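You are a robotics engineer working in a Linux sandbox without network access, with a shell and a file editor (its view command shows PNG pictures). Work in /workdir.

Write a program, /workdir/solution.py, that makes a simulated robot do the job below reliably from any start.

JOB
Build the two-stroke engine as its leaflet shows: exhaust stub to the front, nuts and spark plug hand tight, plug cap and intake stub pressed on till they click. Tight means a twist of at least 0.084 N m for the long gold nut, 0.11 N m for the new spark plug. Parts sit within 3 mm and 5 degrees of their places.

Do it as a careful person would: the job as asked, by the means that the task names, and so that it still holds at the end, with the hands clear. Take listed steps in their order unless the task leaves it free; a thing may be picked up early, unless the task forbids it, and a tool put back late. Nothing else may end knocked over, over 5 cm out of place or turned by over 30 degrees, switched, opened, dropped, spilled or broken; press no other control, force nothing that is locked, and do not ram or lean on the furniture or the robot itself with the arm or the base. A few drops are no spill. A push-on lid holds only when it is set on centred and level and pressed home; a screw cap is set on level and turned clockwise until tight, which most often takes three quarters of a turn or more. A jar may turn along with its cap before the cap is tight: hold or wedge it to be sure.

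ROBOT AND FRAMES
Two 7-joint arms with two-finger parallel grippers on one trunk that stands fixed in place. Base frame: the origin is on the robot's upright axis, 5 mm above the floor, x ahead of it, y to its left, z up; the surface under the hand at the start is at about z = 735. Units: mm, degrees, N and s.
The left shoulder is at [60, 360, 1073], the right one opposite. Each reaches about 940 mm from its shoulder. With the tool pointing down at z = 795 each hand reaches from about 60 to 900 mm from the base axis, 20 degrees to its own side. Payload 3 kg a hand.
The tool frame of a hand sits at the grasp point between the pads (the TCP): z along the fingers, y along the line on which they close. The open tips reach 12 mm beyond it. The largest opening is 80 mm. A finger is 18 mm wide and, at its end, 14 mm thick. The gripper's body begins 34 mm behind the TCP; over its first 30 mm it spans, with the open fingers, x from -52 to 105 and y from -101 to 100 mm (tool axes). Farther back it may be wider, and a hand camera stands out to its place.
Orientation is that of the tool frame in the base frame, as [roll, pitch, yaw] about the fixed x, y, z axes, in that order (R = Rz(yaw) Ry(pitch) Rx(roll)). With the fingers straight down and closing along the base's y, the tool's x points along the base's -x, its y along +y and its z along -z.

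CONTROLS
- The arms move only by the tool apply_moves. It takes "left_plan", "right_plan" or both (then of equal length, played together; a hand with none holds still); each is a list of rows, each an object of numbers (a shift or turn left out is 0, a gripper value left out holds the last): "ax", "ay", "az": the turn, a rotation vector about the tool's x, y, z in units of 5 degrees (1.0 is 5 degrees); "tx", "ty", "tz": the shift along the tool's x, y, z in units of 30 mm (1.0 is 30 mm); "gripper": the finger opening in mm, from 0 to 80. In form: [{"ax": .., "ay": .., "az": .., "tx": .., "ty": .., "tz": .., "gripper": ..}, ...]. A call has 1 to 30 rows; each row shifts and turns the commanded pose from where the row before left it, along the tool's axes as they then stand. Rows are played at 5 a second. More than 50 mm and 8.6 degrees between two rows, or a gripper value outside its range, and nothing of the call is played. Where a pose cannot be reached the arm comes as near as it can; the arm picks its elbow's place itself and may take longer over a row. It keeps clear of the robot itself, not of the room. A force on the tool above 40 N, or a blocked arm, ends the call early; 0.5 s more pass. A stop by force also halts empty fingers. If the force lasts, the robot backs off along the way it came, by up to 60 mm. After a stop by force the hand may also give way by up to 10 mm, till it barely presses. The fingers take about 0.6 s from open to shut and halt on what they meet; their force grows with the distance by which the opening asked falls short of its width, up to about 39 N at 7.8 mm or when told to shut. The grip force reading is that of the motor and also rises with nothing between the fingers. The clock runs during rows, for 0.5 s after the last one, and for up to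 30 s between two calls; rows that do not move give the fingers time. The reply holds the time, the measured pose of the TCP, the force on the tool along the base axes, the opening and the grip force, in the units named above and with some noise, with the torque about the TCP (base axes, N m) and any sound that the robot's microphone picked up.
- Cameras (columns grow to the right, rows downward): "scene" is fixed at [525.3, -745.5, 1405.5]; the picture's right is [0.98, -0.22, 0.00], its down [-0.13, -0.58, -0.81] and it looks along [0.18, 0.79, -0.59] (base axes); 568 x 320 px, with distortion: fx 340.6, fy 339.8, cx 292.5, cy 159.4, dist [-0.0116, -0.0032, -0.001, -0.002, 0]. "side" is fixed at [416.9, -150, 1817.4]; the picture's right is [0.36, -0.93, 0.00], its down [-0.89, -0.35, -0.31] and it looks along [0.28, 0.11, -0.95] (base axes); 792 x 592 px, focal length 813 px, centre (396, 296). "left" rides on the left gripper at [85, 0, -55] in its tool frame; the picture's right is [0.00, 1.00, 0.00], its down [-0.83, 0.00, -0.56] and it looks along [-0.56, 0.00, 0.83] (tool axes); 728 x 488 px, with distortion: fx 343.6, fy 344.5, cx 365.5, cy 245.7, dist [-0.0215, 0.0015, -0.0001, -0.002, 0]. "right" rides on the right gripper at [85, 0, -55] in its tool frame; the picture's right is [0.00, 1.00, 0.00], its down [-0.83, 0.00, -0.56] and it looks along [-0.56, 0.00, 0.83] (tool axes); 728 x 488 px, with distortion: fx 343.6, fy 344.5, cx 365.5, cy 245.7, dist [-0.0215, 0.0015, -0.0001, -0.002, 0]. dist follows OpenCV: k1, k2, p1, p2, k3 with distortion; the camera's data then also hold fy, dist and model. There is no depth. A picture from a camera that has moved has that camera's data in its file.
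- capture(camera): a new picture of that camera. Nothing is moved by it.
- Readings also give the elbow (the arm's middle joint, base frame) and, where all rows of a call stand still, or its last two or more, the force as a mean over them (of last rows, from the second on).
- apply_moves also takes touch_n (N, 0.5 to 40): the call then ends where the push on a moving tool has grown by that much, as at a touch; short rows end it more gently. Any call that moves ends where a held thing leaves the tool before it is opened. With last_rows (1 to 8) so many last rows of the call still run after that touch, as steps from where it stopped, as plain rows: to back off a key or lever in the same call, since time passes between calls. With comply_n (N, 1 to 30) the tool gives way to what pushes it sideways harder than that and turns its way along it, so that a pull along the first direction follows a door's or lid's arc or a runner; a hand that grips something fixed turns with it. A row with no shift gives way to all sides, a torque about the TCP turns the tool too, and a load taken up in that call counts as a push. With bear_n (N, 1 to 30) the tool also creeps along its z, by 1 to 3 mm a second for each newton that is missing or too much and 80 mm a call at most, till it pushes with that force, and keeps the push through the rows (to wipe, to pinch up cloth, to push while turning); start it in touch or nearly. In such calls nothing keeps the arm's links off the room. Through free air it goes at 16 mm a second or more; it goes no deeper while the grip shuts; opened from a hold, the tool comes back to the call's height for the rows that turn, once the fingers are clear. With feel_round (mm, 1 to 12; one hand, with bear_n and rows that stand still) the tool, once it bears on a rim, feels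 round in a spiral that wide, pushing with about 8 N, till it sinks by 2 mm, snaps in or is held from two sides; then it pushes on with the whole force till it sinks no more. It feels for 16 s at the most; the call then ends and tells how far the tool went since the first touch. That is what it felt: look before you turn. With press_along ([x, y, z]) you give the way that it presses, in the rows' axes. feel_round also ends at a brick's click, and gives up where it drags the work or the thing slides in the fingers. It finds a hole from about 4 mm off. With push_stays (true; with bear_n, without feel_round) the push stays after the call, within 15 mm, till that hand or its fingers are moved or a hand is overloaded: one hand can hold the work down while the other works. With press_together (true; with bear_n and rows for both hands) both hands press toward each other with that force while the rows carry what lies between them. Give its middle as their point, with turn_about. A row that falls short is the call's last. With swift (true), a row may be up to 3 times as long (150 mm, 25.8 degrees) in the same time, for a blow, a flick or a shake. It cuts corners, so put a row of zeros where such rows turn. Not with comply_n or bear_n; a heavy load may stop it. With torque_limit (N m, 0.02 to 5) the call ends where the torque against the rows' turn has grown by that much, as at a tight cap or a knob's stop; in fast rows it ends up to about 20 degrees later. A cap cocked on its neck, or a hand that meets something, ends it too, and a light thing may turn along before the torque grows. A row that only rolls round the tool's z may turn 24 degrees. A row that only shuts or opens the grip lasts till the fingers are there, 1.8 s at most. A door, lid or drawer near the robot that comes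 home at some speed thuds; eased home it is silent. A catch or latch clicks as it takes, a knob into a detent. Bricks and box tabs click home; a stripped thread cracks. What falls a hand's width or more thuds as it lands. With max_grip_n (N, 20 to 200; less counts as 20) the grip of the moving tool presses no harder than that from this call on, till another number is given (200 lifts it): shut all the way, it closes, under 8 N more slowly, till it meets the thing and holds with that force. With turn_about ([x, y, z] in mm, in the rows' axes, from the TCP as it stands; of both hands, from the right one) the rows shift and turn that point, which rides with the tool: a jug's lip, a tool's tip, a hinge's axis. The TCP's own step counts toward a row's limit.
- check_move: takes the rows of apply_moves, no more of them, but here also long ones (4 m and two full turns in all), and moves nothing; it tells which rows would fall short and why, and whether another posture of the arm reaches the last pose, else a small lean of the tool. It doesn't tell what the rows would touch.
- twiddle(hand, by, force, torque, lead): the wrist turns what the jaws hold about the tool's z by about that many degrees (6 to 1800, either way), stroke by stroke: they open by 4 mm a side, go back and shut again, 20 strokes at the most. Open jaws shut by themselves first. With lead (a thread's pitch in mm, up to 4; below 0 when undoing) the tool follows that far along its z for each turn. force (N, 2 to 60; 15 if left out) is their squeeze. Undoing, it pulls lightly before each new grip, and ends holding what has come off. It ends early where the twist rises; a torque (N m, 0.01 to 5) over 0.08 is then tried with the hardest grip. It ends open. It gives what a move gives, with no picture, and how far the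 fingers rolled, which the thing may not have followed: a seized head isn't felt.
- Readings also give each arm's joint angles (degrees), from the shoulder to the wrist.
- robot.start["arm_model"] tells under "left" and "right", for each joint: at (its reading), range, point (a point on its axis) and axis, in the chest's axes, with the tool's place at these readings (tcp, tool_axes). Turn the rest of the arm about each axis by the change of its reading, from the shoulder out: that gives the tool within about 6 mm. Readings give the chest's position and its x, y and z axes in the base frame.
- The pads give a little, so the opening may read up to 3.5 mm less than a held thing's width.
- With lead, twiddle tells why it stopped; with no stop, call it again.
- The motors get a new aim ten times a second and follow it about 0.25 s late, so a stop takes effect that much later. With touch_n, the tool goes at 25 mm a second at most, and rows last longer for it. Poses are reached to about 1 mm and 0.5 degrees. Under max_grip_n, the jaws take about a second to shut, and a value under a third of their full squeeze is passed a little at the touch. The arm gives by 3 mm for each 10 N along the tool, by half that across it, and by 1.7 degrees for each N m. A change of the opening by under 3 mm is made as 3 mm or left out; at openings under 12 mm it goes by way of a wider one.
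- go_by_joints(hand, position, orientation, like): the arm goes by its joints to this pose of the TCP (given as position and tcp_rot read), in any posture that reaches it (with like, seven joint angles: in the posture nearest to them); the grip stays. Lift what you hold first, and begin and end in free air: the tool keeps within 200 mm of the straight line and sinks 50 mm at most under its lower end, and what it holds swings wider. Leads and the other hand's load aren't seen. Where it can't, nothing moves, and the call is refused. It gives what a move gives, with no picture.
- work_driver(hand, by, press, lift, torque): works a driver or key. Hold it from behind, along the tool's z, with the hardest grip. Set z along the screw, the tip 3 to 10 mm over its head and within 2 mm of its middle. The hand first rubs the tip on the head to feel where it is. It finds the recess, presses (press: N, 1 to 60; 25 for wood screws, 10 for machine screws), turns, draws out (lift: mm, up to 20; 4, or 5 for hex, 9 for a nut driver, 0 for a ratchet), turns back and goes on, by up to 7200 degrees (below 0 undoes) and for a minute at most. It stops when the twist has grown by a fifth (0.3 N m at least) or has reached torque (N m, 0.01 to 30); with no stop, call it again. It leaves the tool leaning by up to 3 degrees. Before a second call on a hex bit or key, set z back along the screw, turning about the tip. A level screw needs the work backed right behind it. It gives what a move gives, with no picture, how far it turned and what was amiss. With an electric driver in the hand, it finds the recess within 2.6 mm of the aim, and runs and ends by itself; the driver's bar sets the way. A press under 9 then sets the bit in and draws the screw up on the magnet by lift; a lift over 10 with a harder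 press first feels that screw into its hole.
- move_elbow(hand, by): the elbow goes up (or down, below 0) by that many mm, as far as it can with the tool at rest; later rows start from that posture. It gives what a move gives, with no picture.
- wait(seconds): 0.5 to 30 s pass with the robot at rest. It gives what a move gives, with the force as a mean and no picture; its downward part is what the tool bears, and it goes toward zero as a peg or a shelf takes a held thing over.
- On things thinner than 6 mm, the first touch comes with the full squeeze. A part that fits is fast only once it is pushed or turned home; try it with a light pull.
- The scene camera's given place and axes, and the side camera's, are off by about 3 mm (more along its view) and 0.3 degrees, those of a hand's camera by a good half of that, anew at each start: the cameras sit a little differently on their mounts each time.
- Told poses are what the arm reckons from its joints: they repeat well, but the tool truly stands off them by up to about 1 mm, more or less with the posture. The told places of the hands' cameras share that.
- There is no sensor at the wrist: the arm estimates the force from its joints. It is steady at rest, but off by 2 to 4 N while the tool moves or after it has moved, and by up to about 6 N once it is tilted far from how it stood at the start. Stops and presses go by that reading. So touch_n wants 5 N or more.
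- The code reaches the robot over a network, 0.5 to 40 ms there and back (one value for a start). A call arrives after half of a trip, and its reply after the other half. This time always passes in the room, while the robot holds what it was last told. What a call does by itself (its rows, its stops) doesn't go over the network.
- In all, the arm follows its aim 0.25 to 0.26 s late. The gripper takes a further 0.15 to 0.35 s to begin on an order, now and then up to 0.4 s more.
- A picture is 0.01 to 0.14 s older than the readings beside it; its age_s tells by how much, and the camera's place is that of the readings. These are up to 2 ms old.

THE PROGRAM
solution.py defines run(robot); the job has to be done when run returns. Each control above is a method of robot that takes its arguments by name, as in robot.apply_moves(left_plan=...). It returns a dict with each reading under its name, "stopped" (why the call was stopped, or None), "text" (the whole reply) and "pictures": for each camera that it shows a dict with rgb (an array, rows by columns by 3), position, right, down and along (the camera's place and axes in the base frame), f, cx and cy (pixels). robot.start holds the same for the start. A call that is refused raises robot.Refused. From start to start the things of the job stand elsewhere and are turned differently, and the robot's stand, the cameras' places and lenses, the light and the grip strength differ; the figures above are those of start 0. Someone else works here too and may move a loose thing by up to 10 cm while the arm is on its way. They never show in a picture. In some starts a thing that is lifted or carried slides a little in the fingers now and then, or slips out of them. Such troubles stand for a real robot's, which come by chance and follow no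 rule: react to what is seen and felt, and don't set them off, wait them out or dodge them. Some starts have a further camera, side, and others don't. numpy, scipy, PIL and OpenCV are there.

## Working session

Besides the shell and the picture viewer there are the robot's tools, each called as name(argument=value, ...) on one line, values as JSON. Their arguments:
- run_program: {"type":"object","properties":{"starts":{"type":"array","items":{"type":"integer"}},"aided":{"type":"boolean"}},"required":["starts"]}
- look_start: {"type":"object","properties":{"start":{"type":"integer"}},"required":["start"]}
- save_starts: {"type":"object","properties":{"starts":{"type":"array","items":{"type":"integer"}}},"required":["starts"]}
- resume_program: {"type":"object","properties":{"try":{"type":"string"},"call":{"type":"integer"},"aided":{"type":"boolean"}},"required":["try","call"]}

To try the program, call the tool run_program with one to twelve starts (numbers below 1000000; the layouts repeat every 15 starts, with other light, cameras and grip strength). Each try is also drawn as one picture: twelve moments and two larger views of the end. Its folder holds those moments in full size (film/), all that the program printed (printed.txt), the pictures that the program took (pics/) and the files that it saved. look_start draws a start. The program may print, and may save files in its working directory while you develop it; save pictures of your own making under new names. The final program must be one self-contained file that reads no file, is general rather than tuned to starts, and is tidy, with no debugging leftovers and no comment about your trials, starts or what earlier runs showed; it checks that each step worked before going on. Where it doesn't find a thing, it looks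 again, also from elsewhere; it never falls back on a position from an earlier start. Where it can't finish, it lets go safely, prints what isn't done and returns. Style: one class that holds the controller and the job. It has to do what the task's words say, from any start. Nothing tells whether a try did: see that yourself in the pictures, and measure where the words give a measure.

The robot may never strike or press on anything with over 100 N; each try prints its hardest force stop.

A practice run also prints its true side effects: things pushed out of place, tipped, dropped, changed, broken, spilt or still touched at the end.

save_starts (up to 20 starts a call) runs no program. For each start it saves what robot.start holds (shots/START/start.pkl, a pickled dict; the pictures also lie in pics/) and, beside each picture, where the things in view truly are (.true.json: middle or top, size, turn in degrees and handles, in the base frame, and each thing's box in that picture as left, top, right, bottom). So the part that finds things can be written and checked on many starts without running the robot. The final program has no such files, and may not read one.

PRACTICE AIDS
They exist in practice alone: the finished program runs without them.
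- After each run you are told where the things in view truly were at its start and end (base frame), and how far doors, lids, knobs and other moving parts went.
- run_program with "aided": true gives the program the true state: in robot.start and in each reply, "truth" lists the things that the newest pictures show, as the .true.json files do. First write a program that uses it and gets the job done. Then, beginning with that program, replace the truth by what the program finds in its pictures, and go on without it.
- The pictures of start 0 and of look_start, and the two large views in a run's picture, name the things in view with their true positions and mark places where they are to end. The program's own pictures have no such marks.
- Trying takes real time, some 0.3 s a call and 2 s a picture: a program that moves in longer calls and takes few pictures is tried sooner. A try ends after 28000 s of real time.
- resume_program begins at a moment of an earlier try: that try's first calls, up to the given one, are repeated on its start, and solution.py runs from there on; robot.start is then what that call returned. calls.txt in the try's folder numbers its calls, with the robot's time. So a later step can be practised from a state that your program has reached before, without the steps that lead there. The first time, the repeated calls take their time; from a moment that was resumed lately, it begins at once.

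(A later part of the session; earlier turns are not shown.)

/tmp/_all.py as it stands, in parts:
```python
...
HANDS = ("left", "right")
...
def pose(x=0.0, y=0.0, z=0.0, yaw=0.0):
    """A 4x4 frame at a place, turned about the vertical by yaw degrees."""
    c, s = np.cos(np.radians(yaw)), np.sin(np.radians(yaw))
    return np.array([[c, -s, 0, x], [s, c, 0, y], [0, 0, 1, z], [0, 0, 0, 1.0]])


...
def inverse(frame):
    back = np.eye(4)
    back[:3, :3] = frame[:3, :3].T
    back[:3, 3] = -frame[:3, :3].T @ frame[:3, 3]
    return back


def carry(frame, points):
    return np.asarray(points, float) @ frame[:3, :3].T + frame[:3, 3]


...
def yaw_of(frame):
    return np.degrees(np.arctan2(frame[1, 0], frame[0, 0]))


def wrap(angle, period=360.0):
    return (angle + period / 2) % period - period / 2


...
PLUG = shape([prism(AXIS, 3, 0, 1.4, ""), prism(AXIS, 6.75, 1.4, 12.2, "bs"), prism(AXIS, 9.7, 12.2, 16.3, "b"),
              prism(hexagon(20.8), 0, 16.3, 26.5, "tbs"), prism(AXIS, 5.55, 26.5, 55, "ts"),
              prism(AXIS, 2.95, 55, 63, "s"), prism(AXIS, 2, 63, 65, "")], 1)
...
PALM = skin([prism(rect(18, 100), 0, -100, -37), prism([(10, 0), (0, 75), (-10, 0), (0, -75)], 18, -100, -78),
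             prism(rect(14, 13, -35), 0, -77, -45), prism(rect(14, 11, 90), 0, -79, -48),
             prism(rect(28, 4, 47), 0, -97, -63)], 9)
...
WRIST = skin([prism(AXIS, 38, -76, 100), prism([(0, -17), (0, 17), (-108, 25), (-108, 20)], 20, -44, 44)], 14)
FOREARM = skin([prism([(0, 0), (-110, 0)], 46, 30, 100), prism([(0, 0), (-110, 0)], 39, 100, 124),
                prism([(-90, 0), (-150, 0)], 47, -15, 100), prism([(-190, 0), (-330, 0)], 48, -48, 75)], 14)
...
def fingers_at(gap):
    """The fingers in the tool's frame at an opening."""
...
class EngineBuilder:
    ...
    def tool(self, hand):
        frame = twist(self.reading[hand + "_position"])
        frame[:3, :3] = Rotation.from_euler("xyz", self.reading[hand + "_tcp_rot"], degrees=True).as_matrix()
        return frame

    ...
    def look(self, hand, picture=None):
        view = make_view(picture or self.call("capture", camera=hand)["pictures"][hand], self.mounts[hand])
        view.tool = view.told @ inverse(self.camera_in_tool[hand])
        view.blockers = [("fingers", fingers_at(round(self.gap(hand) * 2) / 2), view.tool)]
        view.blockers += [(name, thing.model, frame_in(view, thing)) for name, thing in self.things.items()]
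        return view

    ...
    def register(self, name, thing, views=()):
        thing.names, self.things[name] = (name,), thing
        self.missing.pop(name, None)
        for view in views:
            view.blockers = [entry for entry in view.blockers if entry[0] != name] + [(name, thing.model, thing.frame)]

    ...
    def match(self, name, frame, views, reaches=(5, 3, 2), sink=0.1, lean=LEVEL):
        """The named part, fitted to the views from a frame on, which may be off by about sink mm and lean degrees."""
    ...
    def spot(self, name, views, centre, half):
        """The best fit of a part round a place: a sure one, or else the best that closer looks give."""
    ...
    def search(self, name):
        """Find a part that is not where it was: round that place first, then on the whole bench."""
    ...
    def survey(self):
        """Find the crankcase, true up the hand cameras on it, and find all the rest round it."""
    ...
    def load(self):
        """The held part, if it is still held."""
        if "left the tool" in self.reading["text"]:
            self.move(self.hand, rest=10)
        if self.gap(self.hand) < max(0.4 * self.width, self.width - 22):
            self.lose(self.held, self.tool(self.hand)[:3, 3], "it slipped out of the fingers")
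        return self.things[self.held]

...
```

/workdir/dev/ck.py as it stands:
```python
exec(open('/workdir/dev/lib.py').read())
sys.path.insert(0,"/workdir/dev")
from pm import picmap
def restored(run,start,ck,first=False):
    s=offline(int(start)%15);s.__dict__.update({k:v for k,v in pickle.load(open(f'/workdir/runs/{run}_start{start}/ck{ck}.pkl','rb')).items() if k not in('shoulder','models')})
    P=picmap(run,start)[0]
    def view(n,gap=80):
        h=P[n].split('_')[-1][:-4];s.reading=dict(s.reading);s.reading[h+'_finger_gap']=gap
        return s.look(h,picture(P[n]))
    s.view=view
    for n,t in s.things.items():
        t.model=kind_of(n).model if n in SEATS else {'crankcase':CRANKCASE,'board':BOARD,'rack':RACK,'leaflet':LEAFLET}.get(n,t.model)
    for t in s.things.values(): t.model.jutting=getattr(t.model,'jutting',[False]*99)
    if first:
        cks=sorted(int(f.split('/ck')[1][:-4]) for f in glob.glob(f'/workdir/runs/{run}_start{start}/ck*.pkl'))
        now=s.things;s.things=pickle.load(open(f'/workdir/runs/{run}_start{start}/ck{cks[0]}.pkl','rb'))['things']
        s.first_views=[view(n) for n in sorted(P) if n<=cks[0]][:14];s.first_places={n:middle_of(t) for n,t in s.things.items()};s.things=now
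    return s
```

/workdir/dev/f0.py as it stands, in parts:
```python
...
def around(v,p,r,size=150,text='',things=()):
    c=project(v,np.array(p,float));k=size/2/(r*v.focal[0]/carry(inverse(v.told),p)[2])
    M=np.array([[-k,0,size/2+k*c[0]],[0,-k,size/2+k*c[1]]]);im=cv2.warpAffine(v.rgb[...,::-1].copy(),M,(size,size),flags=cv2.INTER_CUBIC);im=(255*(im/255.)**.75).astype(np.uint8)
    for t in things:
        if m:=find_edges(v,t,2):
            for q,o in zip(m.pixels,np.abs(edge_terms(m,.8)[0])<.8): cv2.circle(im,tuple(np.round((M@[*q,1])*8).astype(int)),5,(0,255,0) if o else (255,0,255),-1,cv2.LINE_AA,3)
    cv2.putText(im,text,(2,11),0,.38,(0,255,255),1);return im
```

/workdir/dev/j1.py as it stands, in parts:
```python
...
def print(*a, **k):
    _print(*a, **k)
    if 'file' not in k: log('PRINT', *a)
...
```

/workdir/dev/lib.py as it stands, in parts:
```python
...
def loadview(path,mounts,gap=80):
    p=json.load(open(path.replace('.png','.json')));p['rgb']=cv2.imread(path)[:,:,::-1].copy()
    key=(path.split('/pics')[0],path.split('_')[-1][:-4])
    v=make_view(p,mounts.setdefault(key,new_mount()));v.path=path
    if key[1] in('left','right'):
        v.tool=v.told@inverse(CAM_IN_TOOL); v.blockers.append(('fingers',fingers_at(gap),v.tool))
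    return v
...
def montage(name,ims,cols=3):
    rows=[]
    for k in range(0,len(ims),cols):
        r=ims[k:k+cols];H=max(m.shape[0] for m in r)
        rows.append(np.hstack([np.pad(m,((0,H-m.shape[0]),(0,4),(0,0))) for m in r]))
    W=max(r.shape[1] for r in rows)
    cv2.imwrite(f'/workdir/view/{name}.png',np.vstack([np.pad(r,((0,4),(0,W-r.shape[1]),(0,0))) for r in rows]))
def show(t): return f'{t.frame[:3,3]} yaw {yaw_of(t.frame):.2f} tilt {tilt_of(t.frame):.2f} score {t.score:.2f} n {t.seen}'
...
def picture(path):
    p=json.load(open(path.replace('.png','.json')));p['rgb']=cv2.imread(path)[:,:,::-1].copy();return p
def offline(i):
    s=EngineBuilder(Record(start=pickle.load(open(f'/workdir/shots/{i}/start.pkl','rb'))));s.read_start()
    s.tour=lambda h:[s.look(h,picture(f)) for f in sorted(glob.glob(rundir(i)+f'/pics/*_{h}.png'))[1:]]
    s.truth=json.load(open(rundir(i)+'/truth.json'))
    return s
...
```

View /workdir/view/a.png

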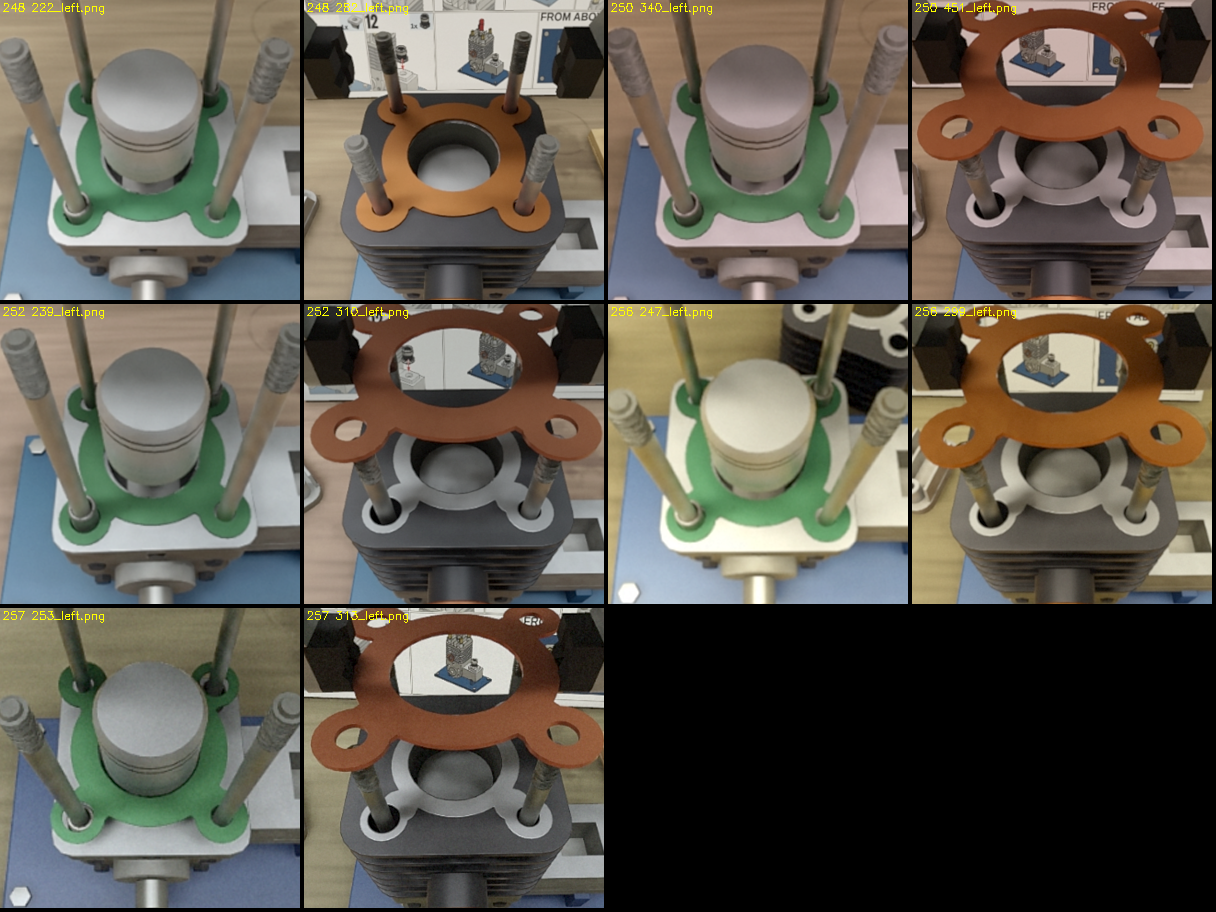

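```bash
cd /workdir && export OMP_NUM_THREADS=1 && cat > dev/v3.py <<'E'
exec(open('/workdir/dev/f0.py').read())
ims=[]
for a in sys.argv[2:]:
    st,r=a.split(':');x,y,z,yaw=map(float,r.split(','));d=f'/workdir/runs/{sys.argv[1]}_start{st}/pics/'
    M={};files=[f for f in sorted(glob.glob(d+'*.png'),key=lambda f:int(os.path.basename(f).split('_')[0])) if 'left' in f or 'right' in f]
    case=pose(x,y,z-92,yaw);last=None
    for f in files[16:130]:
        v=loadview(f,M,70);o=carry(inverse(case),v.tool[:3,3])
        if norm(o[:2]-28)<10 and o[2]<135: last=around(v,carry(case,(28,28,96)),28,300,f'{st} {os.path.basename(f)}')
    ims.append(last)
montage('a',ims,4)
E
python dev/v3.py 045 250:704.5,34,836.5,-78 252:653,60.5,826,-91 256:659,97.5,838.5,-80 257:676.5,84,826,-76
cat > dev/u1.py <<'E'
exec(open('/workdir/dev/f0.py').read())
d='/workdir/runs/045_start251/pics/';s=offline(251%15)
files=[f for f in sorted(glob.glob(d+'*.png')) if 'left' in f or 'right' in f]
for h in HANDS: s.robot.start['pictures'][h]=picture(d+f'000_{h}.png')
s.tour=lambda h:[s.look(h,picture(f)) for f in [f for f in files if h in f][1:8]]
s.look_at=lambda *a,**k:[]
s.search=lambda n:None
s.survey();case=s.things['crankcase'].frame;print(show(s.things['crankcase']),s.missing)
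for n,t in s.things.items(): print(n,carry(inverse(case),t.frame[:3,3]))
V=[s.look(f.split('_')[-1][:-4],picture(f)) for f in files[-5:]]
t=s.spot('dowel 1',V,carry(case,(-58,0,0))[:2],(30,30));print(show(t),carry(inverse(case),t.frame[:3,3]))
s.register('dowel 1',t)
pickle.dump({k:v for k,v in s.__dict__.items() if k in('things','bench','fitted','missing','mounts')},open('/workdir/runs/045_start251/ck95.pkl','wb'))
E
python dev/u1.py
```

```text
[ 680.18 -177.44  749.83] yaw -103.98 tilt 0.00 score 0.91 n 5960 {'dowel 2': None}
crankcase [0. 0. 0.]
leaflet [-97.84 195.86   5.62]
board [287.06 -26.61   0.53]
rack [-323.28   33.39   -0.06]
green [-321.28  -21.55   15.44]
copper [-325.23   88.34   15.41]
washer 1 [215.22 -71.81  23.63]
washer 2 [265.02 -68.36  23.5 ]
washer 3 [314.74 -64.91  23.48]
washer 4 [364.52 -61.36  23.49]
nut 1 [ 218.86 -123.32   14.58]
nut 2 [ 268.76 -119.88   14.6 ]
nut 3 [ 318.31 -116.43   14.62]
nut 4 [ 368.08 -112.85   14.64]
plug [310.54  -5.12   7.24]
cap [353.42  53.    14.71]
stub [281.11  57.88   9.32]
barrel [  57.32 -155.84    0.43]
head [-192.81   70.57    0.01]
reed [254.55 158.03   0.29]
dowel 1 [-48.97  20.06   7.81]
[ 697.78 -131.75  757.65] yaw -0.00 tilt 0.00 score 0.78 n 394 [-48.58   6.05   7.83]
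```

View /workdir/view/a.png

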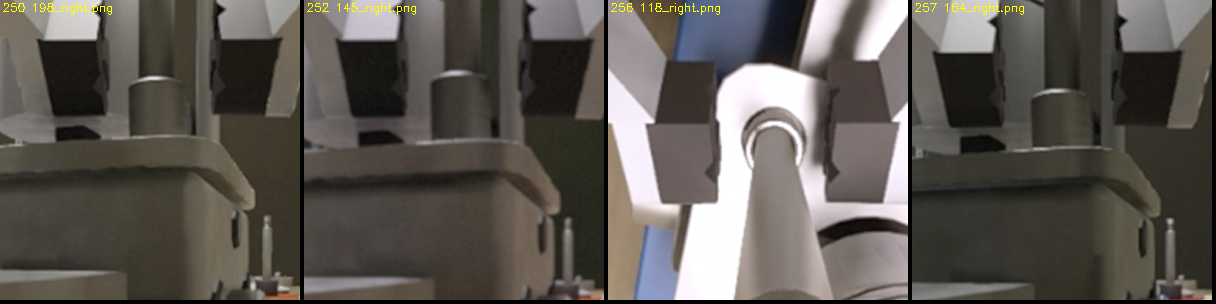

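```bash
cd /workdir; sed -n 1,105p src/10_geometry.py; grep -h "CRAMPED\|LAST" runs/03[2-9]*/log.txt runs/04*/log.txt | awk '{$1="";print}' | cut -c1-90 | head -60; ls runs/037_start212/*.pkl | tr '\n' ' '; tail -30 runs/037_start212/log.txt | cut -c1-150 | grep -v "^  File\|^    "
```

```text
# ---------------------------------------------------------------- geometry

UP = np.array([0.0, 0.0, 1.0])
AXIS = (0.0, 0.0)


def pose(x=0.0, y=0.0, z=0.0, yaw=0.0):
    """A 4x4 frame at a place, turned about the vertical by yaw degrees."""
    c, s = np.cos(np.radians(yaw)), np.sin(np.radians(yaw))
    return np.array([[c, -s, 0, x], [s, c, 0, y], [0, 0, 1, z], [0, 0, 0, 1.0]])


def twist(shift=(0, 0, 0), turn=(0, 0, 0)):
    """A 4x4 frame from a shift and a rotation vector in degrees."""
    frame = np.eye(4)
    frame[:3, :3] = cv2.Rodrigues(np.radians(np.asarray(turn, float)))[0]
    frame[:3, 3] = shift
    return frame


def inverse(frame):
    back = np.eye(4)
    back[:3, :3] = frame[:3, :3].T
    back[:3, 3] = -frame[:3, :3].T @ frame[:3, 3]
    return back


def carry(frame, points):
    return np.asarray(points, float) @ frame[:3, :3].T + frame[:3, 3]


def placed(frames, points):
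    """The points as each of the frames carries them."""
    return np.swapaxes(frames[..., :3, :3] @ np.transpose(points) + frames[..., :3, 3:], -1, -2)


def shifted(frames, shifts):
    change = np.zeros(np.shape(shifts)[:-1] + (4, 4))
    change[..., :3, 3] = shifts
    return frames + change


def raised(frames, heights):
    return shifted(frames, np.multiply.outer(heights, UP))


def turns(period):
    """The frames that turn about the vertical in steps of period degrees."""
    return np.array([pose(yaw=yaw) for yaw in range(0, 360, period)])


def rotvec(frame):
    return Rotation.from_matrix(frame[:3, :3]).as_rotvec(degrees=True)


def yaw_of(frame):
    return np.degrees(np.arctan2(frame[1, 0], frame[0, 0]))


def wrap(angle, period=360.0):
    return (angle + period / 2) % period - period / 2


def unit(vectors):
    return vectors / np.maximum(norm(vectors, axis=-1, keepdims=True), 1e-9)


def dot(these, those):
    return (these * those).sum(-1)


def angle_between(these, those):
    return np.degrees(np.arccos(np.clip(dot(these, those), -1, 1)))


def between(start, end, share):
    """The frame that lies a share of the way from start to end."""
    frame = start @ twist(turn=rotvec(inverse(start) @ end) * share)
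    frame[:3, 3] = start[:3, 3] + (end[:3, 3] - start[:3, 3]) * share
    return frame


# ------------------------------------------------------------------ shapes
# A shape is a set of upright convex prisms (a core polygon grown by a radius)
# and of the edges that a camera can see on them.


def rect(half_x, half_y, x=0.0, y=0.0):
    return [(x + half_x, y - half_y), (x + half_x, y + half_y),
            (x - half_x, y + half_y), (x - half_x, y - half_y)]


def hexagon(flats):
    angles = np.radians(30 + 60 * np.arange(6))
    return flats / np.sqrt(3) * np.c_[np.cos(angles), np.sin(angles)]


def prism(core, radius, low, high, edges="ts", solid=True):
    """edges names what shows: t(op outline), b(ottom outline), s(ides)."""
    return Record(core=np.array(core, float).reshape(-1, 2), radius=radius,
                  low=low, high=high, edges=edges, solid=solid)


def hole(core, radius, height):
    return prism(core, radius, height, height, "t", solid=False)
 dowel 1 right c22 det1 tilt 18 grip 17 w10.5 yaw 142 turn -86 span 717 open 34 CRAMPED sw
 dowel 1 right c22 det1 tilt 18 grip 16 w10.5 yaw 141 turn -89 span 717 open 36 CRAMPED sw
 dowel 2 left c24 det1 tilt 52 grip 52 w10.5 yaw -105 turn 107 span 700 open 57 CRAMPED sw
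 dowel 2 left c26 det1 tilt 52 grip 52 w10.5 yaw -105 turn 134 span 690 open 61 CRAMPED sw
 dowel 2 right c32 det1 tilt 29 grip 29 w10.5 yaw -104 turn 3 span 709 open 80 CRAMPED swi
 dowel 2 right c33 det1 tilt 31 grip 31 w10.5 yaw -103 turn 0 span 715 open 80 CRAMPED swi
 reed left c19 det2 tilt 9 grip 65 w42 yaw 169 turn 47 span 369 open 55 CRAMPED swivel 1 7
 reed left c15 det1 tilt 30 grip 27 w50 yaw -131 turn 104 span 717 open 66 CRAMPED swivel 
 dowel 2 right c17 det1 tilt 42 grip 42 w10.5 yaw 104 turn -116 span 713 open 29 CRAMPED s
 dowel 2 right c32 det1 tilt 35 grip 35 w10.5 yaw 1 turn 137 span 717 open 79 CRAMPED swiv
 dowel 2 right c20 det1 tilt 37 grip 37 w10.5 yaw -2 turn 130 span 717 open 30 CRAMPED swi
 dowel 2 right c21 det1 tilt 37 grip 37 w10.5 yaw -2 turn 132 span 717 open 26 CRAMPED swi
 dowel 1 left c18 det1 tilt 32 grip 31 w10.5 yaw -131 turn 104 span 717 open 22 CRAMPED sw
 reed right c12 det1 tilt 24 grip 24 w50 yaw -154 turn -46 span 657 open 63 CRAMPED swivel
 dowel 1 right c18 det1 tilt 28 grip 27 w10.5 yaw -31 turn 93 span 717 open 22 CRAMPED swi
 dowel 1 left c15 det0 tilt 17 grip 12 w10.5 yaw -153 turn 77 span 710 open 20 CRAMPED swi
 dowel 2 left c10 det0 tilt 12 grip 12 w10.5 yaw -155 turn 78 span 710 open 20 CRAMPED swi
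 dowel 2 left c14 det0 tilt 17 grip 12 w10.5 yaw 177 turn 48 span 710 open 20 CRAMPED swiv
 head left c5 det0 tilt 0 grip 0 w34 yaw 159 turn 22 span 548 open 44 CRAMPED swivel 0 0s
 reed right c15 det1 tilt 45 grip 44 w50 yaw 49 turn -158 span 717 open 66 CRAMPED swivel 
 reed right c16 det1 tilt 47 grip 47 w50 yaw 47 turn -155 span 717 open 66 CRAMPED swivel 
 reed right c18 det1 tilt 38 grip 36 w50 yaw -10 turn 79 span 713 open 66 CRAMPED swivel 3
 dowel 2 left c41 det1 tilt 35 grip 34 w10.5 yaw -21 turn -112 span 700 open 80 CRAMPED sw
 dowel 2 left c40 det1 tilt 35 grip 35 w10.5 yaw -21 turn -111 span 701 open 80 CRAMPED sw
 reed right c16 det1 tilt 44 grip 44 w50 yaw 50 turn -157 span 717 open 66 CRAMPED swivel 
 dowel 2 left c43 det1 tilt 34 grip 34 w10.5 yaw -22 turn -113 span 703 open 80 CRAMPED sw
 dowel 2 left c41 det1 tilt 35 grip 35 w10.5 yaw -21 turn -112 span 702 open 80 CRAMPED sw
 dowel 2 left c45 det1 tilt 34 grip 33 w10.5 yaw -17 turn -108 span 702 open 80 CRAMPED sw
 reed left c26 det1 tilt 30 grip 21 w42 yaw -150 turn 88 span 717 open 55 CRAMPED swivel -
 dowel 1 left c29 det2 tilt 23 grip 69 w10.5 yaw -177 turn 68 span 716 open 21 CRAMPED swi
 dowel 2 right c17 det1 tilt 12 grip 12 w10.5 yaw -43 turn 69 span 716 open 23 CRAMPED swi
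 green left c15 det1 tilt 16 grip 16 w64 yaw -99 turn 95 span 444 open 77 CRAMPED swivel 3
 green left c15 det1 tilt 27 grip 27 w64 yaw -100 turn 88 span 461 open 80 CRAMPED swivel 
 green left c22 det1 tilt 18 grip 18 w13 yaw 80 turn -72 span 437 open 27 CRAMPED swivel -
 dowel 2 right c35 det1 tilt 37 grip 37 w10.5 yaw 2 turn 139 span 717 open 74 CRAMPED swiv
 dowel 2 right c22 det1 tilt 39 grip 39 w10.5 yaw -1 turn 128 span 717 open 31 CRAMPED swi
 dowel 2 right c22 det1 tilt 40 grip 39 w10.5 yaw -5 turn 123 span 717 open 27 CRAMPED swi
 nut 3 right c25 det1 tilt 54 grip 54 w13 yaw -2 turn -31 span 533 open 55 CRAMPED swivel 
 nut 3 left c43 det4 tilt 55 grip 55 w13 yaw -3 turn 25 span 574 open 55 CRAMPED swivel 22
 nut 3 right c19 det1 tilt 57 grip 57 w13 yaw 0 turn -21 span 527 open 28 CRAMPED swivel -
 nut 3 left c19 det1 tilt 53 grip 53 w13 yaw -1 turn 16 span 569 open 53 CRAMPED swivel 12
 nut 3 left c44 det4 tilt 54 grip 54 w13 yaw -4 turn 21 span 573 open 55 CRAMPED swivel 20
 nut 3 left c46 det4 tilt 54 grip 54 w13 yaw -3 turn 20 span 571 open 55 CRAMPED swivel 15
 nut 3 left c44 det4 tilt 55 grip 55 w13 yaw -6 turn 27 span 577 open 53 CRAMPED swivel 29
 nut 3 left c22 det1 tilt 53 grip 53 w13 yaw -3 turn 17 span 571 open 54 CRAMPED swivel 16
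 nut 3 left c22 det1 tilt 53 grip 53 w13 yaw -5 turn 15 span 572 open 54 CRAMPED swivel 20
 nut 3 left c27 det1 tilt 50 grip 50 w13 yaw -2 turn -36 span 533 open 54 CRAMPED swivel 4
 nut 3 left c23 det1 tilt 53 grip 53 w13 yaw -3 turn 19 span 573 open 53 CRAMPED swivel 22
 nut 3 left c24 det1 tilt 51 grip 51 w13 yaw -2 turn 3 span 563 open 55 CRAMPED swivel -8 
 nut 3 left c23 det1 tilt 53 grip 53 w13 yaw -4 turn 9 span 565 open 54 CRAMPED swivel 2 2
 nut 3 right c42 det4 tilt 59 grip 59 w13 yaw -5 turn -26 span 526 open 27 CRAMPED swivel 
 reed right c18 det1 tilt 34 grip 32 w36 yaw 0 turn 97 span 711 open 52 CRAMPED swivel 40 
 dowel 1 right c44 det1 tilt 20 grip 0 w10.5 yaw -8 turn 96 span 715 open 23 CRAMPED swive
 dowel 1 right c42 det1 tilt 20 grip 8 w10.5 yaw 13 turn 117 span 715 open 21 CRAMPED swiv
 dowel 2 left c39 det1 tilt 35 grip 34 w10.5 yaw -22 turn -112 span 702 open 79 CRAMPED sw
 dowel 2 left c39 det1 tilt 35 grip 35 w10.5 yaw -21 turn -112 span 703 open 80 CRAMPED sw
 reed right c13 det1 tilt 30 grip 30 w42 yaw -13 turn 70 span 660 open 56 CRAMPED swivel 6
 dowel 1 left c14 det1 tilt 47 grip 46 w10.5 yaw -0 turn -7 span 584 open 38 CRAMPED swive
 dowel 1 left c14 det1 tilt 49 grip 49 w10.5 yaw 4 turn -10 span 586 open 28 CRAMPED swive
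 dowel 1 left c14 det1 tilt 45 grip 45 w10.5 yaw 1 turn -13 span 583 open 38 CRAMPED swive
runs/037_start212/ck140.pkl runs/037_start212/ck186.pkl runs/037_start212/ck221.pkl runs/037_start212/ck257.pkl runs/037_start212/ck283.pkl runs/037_start212/ck310.pkl runs/037_start212/ck343.pkl runs/037_start212/ck374.pkl runs/037_start212/ck401.pkl runs/037_start212/ck432.pkl runs/037_start212/ck451.pkl runs/037_start212/ck62.pkl PLAN nut 1 None 18s
PLAN nut 1 None 19s
PRINT The long gold nut: no hand can get at it.
Traceback (most recent call last):
<run_path>.Setback: no hand can get at it

PRINT FAILED Setback('no hand can get at it')
  #469 joints left [ 11. -39. -28. 135. -17.  81.   6.] [-1.  0.  1. -0.  0. -0. -0.]
  #470 joints left [ -7. -35. -14. 135.  -8.  79.  -3.] [-0.  0.  0. -0. -0. -0.  0.]
  #471 joints left [-25. -34.  -0. 135.   0.  78. -11.] [ 1.  0. -1. -0. -1.  0.  1.]
PRINT fitted 10
```

```bash
cd /workdir && export OMP_NUM_THREADS=1 && grep -n "spot #\|LOSE\|CHECKPOINT nut\|CHECKPOINT search" runs/037_start212/log.txt | cut -c1-140; for f in runs/03[1-9]*/log.txt runs/04*/log.txt; do grep -H -E "^PLAN .* (c(3[0-9]|[4-9][0-9]) |None)" $f | head -1 | cut -c1-110; done; python - <<'E'
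exec(open('/workdir/dev/f0.py').read())
s=restored('037','212',451);c=s.things['crankcase'].frame;print(show(s.things['crankcase']))
for l in open('/workdir/runs/037_start212/log.txt'):
    if 'spot #' in l and 'nut' in l: print(carry(inverse(c),np.array(re.search(r'\[(.*?)\]',l)[1].split(),float)))
print([len(k) for k in PLUG.skins],len(PALM),len(WRIST),len(FOREARM),len(fingers_at(14).skin))
E
```

```text
4: spot #55 barrel [534.36 134.6  737.33] yaw 119.17 tilt 0.04 score 0.91 n 4476
5: spot #55 head [679.7  279.75 736.97] yaw 128.13 tilt 0.01 score 0.95 n 2600
6: spot #55 reed [508.55 -18.19 737.55] yaw 153.90 tilt 0.01 score 0.86 n 780
7: spot #55 dowel 1 [775.85  82.44 737.02] yaw -0.00 tilt 0.00 score 0.80 n 392
8: spot #62 dowel 2 [ 752.18 -339.81  737.2 ] yaw -0.21 tilt 0.00 score 0.96 n 211
155:CHECKPOINT nut 1 call 432 clock 671.4
164: LOSE #451 nut 1 [588.9  15.7 915.9] []
166:CHECKPOINT search call 451 clock 703.2
167: spot #467 nut 1 [630.8   54.46 745.84] yaw 114.52 tilt 0.06 score 0.88 n 336
runs/031_start1/log.txt:PLAN dowel 2 right c30 det1 tilt 38 grip 38 w10.5 yaw 2 turn 133 span 717 open 80 CRAM
runs/032_start101/log.txt:PLAN dowel 2 right c32 det1 tilt 29 grip 29 w10.5 yaw -104 turn 3 span 709 open 80 C
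runs/032_start106/log.txt:PLAN dowel 2 right c32 det1 tilt 35 grip 35 w10.5 yaw 1 turn 137 span 717 open 79 CR
runs/032_start110/log.txt:PLAN reed None 93s
runs/032_start115/log.txt:PLAN dowel 2 left c41 det1 tilt 35 grip 34 w10.5 yaw -21 turn -112 span 700 open 80 
runs/032_start130/log.txt:PLAN reed None 36s
runs/033_start0/log.txt:PLAN reed None 38s
runs/033_start1/log.txt:PLAN dowel 2 right c35 det1 tilt 37 grip 37 w10.5 yaw 2 turn 139 span 717 open 74 CRAM
runs/033_start13/log.txt:PLAN nut 3 left c43 det4 tilt 55 grip 55 w13 yaw -3 turn 25 span 574 open 55 CRAMPED 
runs/033_start130/log.txt:PLAN dowel 1 right c44 det1 tilt 20 grip 0 w10.5 yaw -8 turn 96 span 715 open 23 CRA
runs/033_start3/log.txt:PLAN dowel 1 None 25s
runs/033_start4/log.txt:PLAN reed right c41 det4 tilt 52 grip 128 w25.6 yaw -84 turn -33 span 439 open 38 53s
runs/033_start5/log.txt:PLAN nut 3 right c41 det1 tilt 39 grip 39 w13 yaw 14 turn 28 span 593 open 80 CRAMPED 
runs/033_start7/log.txt:PLAN reed right c51 det4 tilt 52 grip 128 w25.6 yaw -1 turn 66 span 708 open 38 CRAMPE
runs/033_start8/log.txt:PLAN plug right c30 det2 tilt 20 grip 90 w65 yaw -135 turn -72 span 641 open 75 66s
runs/034_start205/log.txt:PLAN dowel 2 left c40 det1 tilt 35 grip 35 w10.5 yaw -20 turn -111 span 702 open 80 
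runs/034_start206/log.txt:PLAN reed None 27s
runs/037_start212/log.txt:PLAN nut 1 None 19s
runs/038_start206/log.txt:PLAN reed None 25s
runs/039_start220/log.txt:PLAN dowel 2 left c42 det1 tilt 34 grip 34 w10.5 yaw -21 turn -112 span 699 open 80 
runs/039_start226/log.txt:PLAN dowel 2 right c33 det1 tilt 36 grip 36 w10.5 yaw -1 turn 136 span 717 open 80 C
runs/039_start228/log.txt:PLAN dowel 2 None 26s
runs/040_start221/log.txt:PLAN dowel 2 right c42 det1 tilt 24 grip 24 w10.5 yaw -104 turn 10 span 686 open 67 
runs/041_start234/log.txt:PLAN nut 1 right c40 det4 tilt 22 grip 112 w13 yaw -171 turn -50 span 492 open 38 CR
runs/041_start235/log.txt:PLAN dowel 2 left c49 det1 tilt 36 grip 36 w10.5 yaw -22 turn -110 span 703 open 80 
runs/041_start236/log.txt:PLAN dowel 2 right c43 det1 tilt 24 grip 24 w10.5 yaw -104 turn -2 span 686 open 69 
runs/042_start240/log.txt:PLAN reed None 61s
runs/042_start241/log.txt:PLAN dowel 2 right c40 det1 tilt 37 grip 37 w10.5 yaw -3 turn 125 span 717 open 80 C
runs/042_start243/log.txt:PLAN dowel 1 None 39s
[675.63  83.99 736.97] yaw -76.50 tilt 0.00 score 0.91 n 6299
[ 18.25 -50.49   8.87]
[34, 50, 40, 48, 66, 34, 34] 1374 658 1750 544
```

```bash
cd /workdir && export OMP_NUM_THREADS=1 && cat > dev/u2.py <<'E'
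# the logged cases in which no (good) way was found -> CASES
exec(open('/workdir/dev/f0.py').read())
def cases():
    out=[]
    for f in sorted(glob.glob('/workdir/runs/03[0-9]*/log.txt')+glob.glob('/workdir/runs/04*/log.txt')):
        run,st=re.search(r'runs/(\d+)_start(\d+)',f).groups();ck=None;last={};seen=set();pend=[]
        for l in open(f):
            if m:=re.match(r'CHECKPOINT .* call (\d+)',l): ck=int(m[1])
            if m:=re.match(r' spot #\d+ (.*?) \[(.*?)\] yaw (\S+) tilt (\S+) score (\S+)',l): last[m[1]]=(np.array(m[2].split(),float),float(m[3]),float(m[4]),float(m[5]))
            if (m:=re.match(r'PLAN (.*?) (None|(left|right) c[4-9]\d )',l)) and m[1] in last and (k:=(m[1],*np.round(last[m[1]][0]/8))) not in seen:
                seen.add(k);out.append((run,st,ck,m[1],*last[m[1]],m[2]))
    return out
if __name__=='__main__' and len(sys.argv)<2:
  for i,(run,st,ck,n,p,yaw,tilt,sc,how) in enumerate(cases()):
    T=pickle.load(open(f'/workdir/runs/{run}_start{st}/ck{ck}.pkl','rb'));c=T['things']['crankcase'].frame
    print(i,run,st,ck,n,carry(inverse(c),p),f'yaw {wrap(yaw-yaw_of(c)):.0f} tilt {tilt:.0f} sc {sc}',how,'fitted',len(T['fitted']))
E
python dev/u2.py; sed -n 1,25p src/30_vision.py | head -5; grep -n "def middle_of" -A3 src/*.py; grep -n "def guess" -A8 src/*.py
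```

```text
0 030 0 278 green [ -27.41 -138.73   -0.  ] yaw -88 tilt 0 sc 0.9 None fitted 0
1 030 13 68 washer 1 [ 31.83 -78.13   0.02] yaw 100 tilt 0 sc 0.95 None fitted 0
2 030 14 107 washer 1 [ 41.57 -73.96   0.07] yaw 79 tilt 0 sc 0.98 None fitted 0
3 030 14 239 copper [-241.3    15.11   -0.31] yaw -18 tilt 0 sc 0.91 None fitted 0
4 030 3 76 washer 1 [ 28.23 -76.55   0.06] yaw 98 tilt 0 sc 0.97 None fitted 0
5 030 3 477 nut 3 [ 162.11 -208.75    0.15] yaw 131 tilt 0 sc 0.81 None fitted 0
6 030 4 526 dowel 1 [ 70.32 -42.36   7.97] yaw 101 tilt 0 sc 0.89 None fitted 0
7 030 4 722 reed [145.34 156.45  33.7 ] yaw -124 tilt 180 sc 0.81 None fitted 0
8 030 5 277 green [-239.54 -130.07   -0.71] yaw 178 tilt 0 sc 0.9 None fitted 0
9 030 8 132 nut 1 [ 77.07 -47.75  14.56] yaw -164 tilt 90 sc 0.89 None fitted 0
10 030 8 223 copper [ -38.37 -116.57   10.31] yaw 176 tilt 12 sc 0.95 None fitted 0
11 032 110 718 reed [  98.3  -129.67   33.58] yaw 19 tilt 180 sc 0.88 None fitted 16
12 032 115 210 dowel 2 [ 28.08 144.3   -0.02] yaw 78 tilt 0 sc 0.74 left c41  fitted 1
13 032 130 70 reed [ 76.67 155.72   2.24] yaw 135 tilt 56 sc 0.93 None fitted 0
14 032 130 138 dowel 2 [ 28.35 144.22   0.03] yaw 78 tilt 0 sc 0.73 None fitted 1
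15 033 0 601 reed [ 26.23 129.99   0.01] yaw -159 tilt 0 sc 0.9 None fitted 3
16 033 13 666 nut 3 [ 72.57 -36.32   8.03] yaw 110 tilt 0 sc 0.71 left c43  fitted 10
17 033 130 108 dowel 1 [56.13 83.8  -0.  ] yaw 78 tilt 0 sc 0.77 right c44  fitted 0
18 033 3 100 dowel 1 [ 52.26 -47.55   8.05] yaw 98 tilt 0 sc 0.82 None fitted 0
19 033 4 1169 reed [ 245.82 -275.39   33.54] yaw 107 tilt 180 sc 0.81 right c41  fitted 13
20 033 4 1469 stub [212.49  90.79  41.64] yaw 98 tilt 166 sc 0.62 right c40  fitted 14
21 033 5 703 nut 3 [ 72.9  -37.86   7.68] yaw 84 tilt 0 sc 0.75 right c41  fitted 10
22 033 7 365 reed [426.9  206.8   33.08] yaw -13 tilt 180 sc 0.75 right c51  fitted 3
23 033 8 1801 reed [  40.72 -242.21   33.76] yaw 34 tilt 180 sc 0.85 left c42  fitted 11
24 034 205 142 dowel 2 [ 28.06 144.21  -0.03] yaw 78 tilt 0 sc 0.79 left c40  fitted 1
25 034 206 737 reed [-47.76 143.26   2.95] yaw 143 tilt 57 sc 0.93 None fitted 16
26 037 212 451 nut 1 [ 18.25 -50.49   8.87] yaw -169 tilt 0 sc 0.88 None fitted 10
27 038 206 745 reed [-47.75 143.23   3.06] yaw 143 tilt 56 sc 0.96 None fitted 16
28 039 220 172 dowel 2 [ 28.17 144.3    0.04] yaw 78 tilt 0 sc 0.74 left c42  fitted 1
29 039 228 120 dowel 2 [-7.93 87.05  0.05] yaw 98 tilt 0 sc 0.79 None fitted 1
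30 041 234 433 nut 1 [ 36.49 -94.77   6.51] yaw 57 tilt 90 sc 0.92 right c40  fitted 10
31 041 235 141 dowel 2 [ 28.1  144.15  -0.03] yaw 78 tilt 0 sc 0.75 left c49  fitted 1
32 041 236 128 dowel 2 [-48.89  20.24   7.75] yaw 104 tilt 0 sc 0.83 right c43  fitted 1
33 042 240 1014 reed [ 88.79  -5.21 103.36] yaw 179 tilt 180 sc 0.85 None fitted 16
34 042 241 113 dowel 2 [355.8  209.31   0.08] yaw 87 tilt 0 sc 0.85 right c40  fitted 1
35 042 243 148 dowel 1 [-8.19 86.92  0.02] yaw 98 tilt 0 sc 0.78 None fitted 0
# ------------------------------------------------------------------ vision

FLOORS = ("bench", "crankcase", "board", "rack")    # the things with a wide, plain top on which a part may land
NOTHING = Record(model=None, score=0.0)

src/30_vision.py:228:def middle_of(thing):
src/30_vision.py-229-    return carry(thing.frame, thing.model.middle)
src/30_vision.py-230-
src/30_vision.py-231-
src/30_vision.py:209:def guess(model, frame, slack, names=(), held=False, axes=None):
src/30_vision.py-210-    """A thing, or a camera mount, that is thought to be at a frame, give or take the slack."""
src/30_vision.py-211-    return Record(model=model, frame=frame, expected=frame, slack=np.array(slack, float), names=names, held=held,
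src/30_vision.py-212-                  axes=np.eye(4) if axes is None else axes, score=0.0, seen=0)
src/30_vision.py-213-
src/30_vision.py-214-
src/30_vision.py-215-def resting(model, frame, slack, names=()):
src/30_vision.py-216-    """A guess whose slack runs along the room's axes, about the thing's middle."""
src/30_vision.py-217-    return guess(model, frame, slack, names, axes=inverse(frame) @ twist(carry(frame, model.middle)))
```

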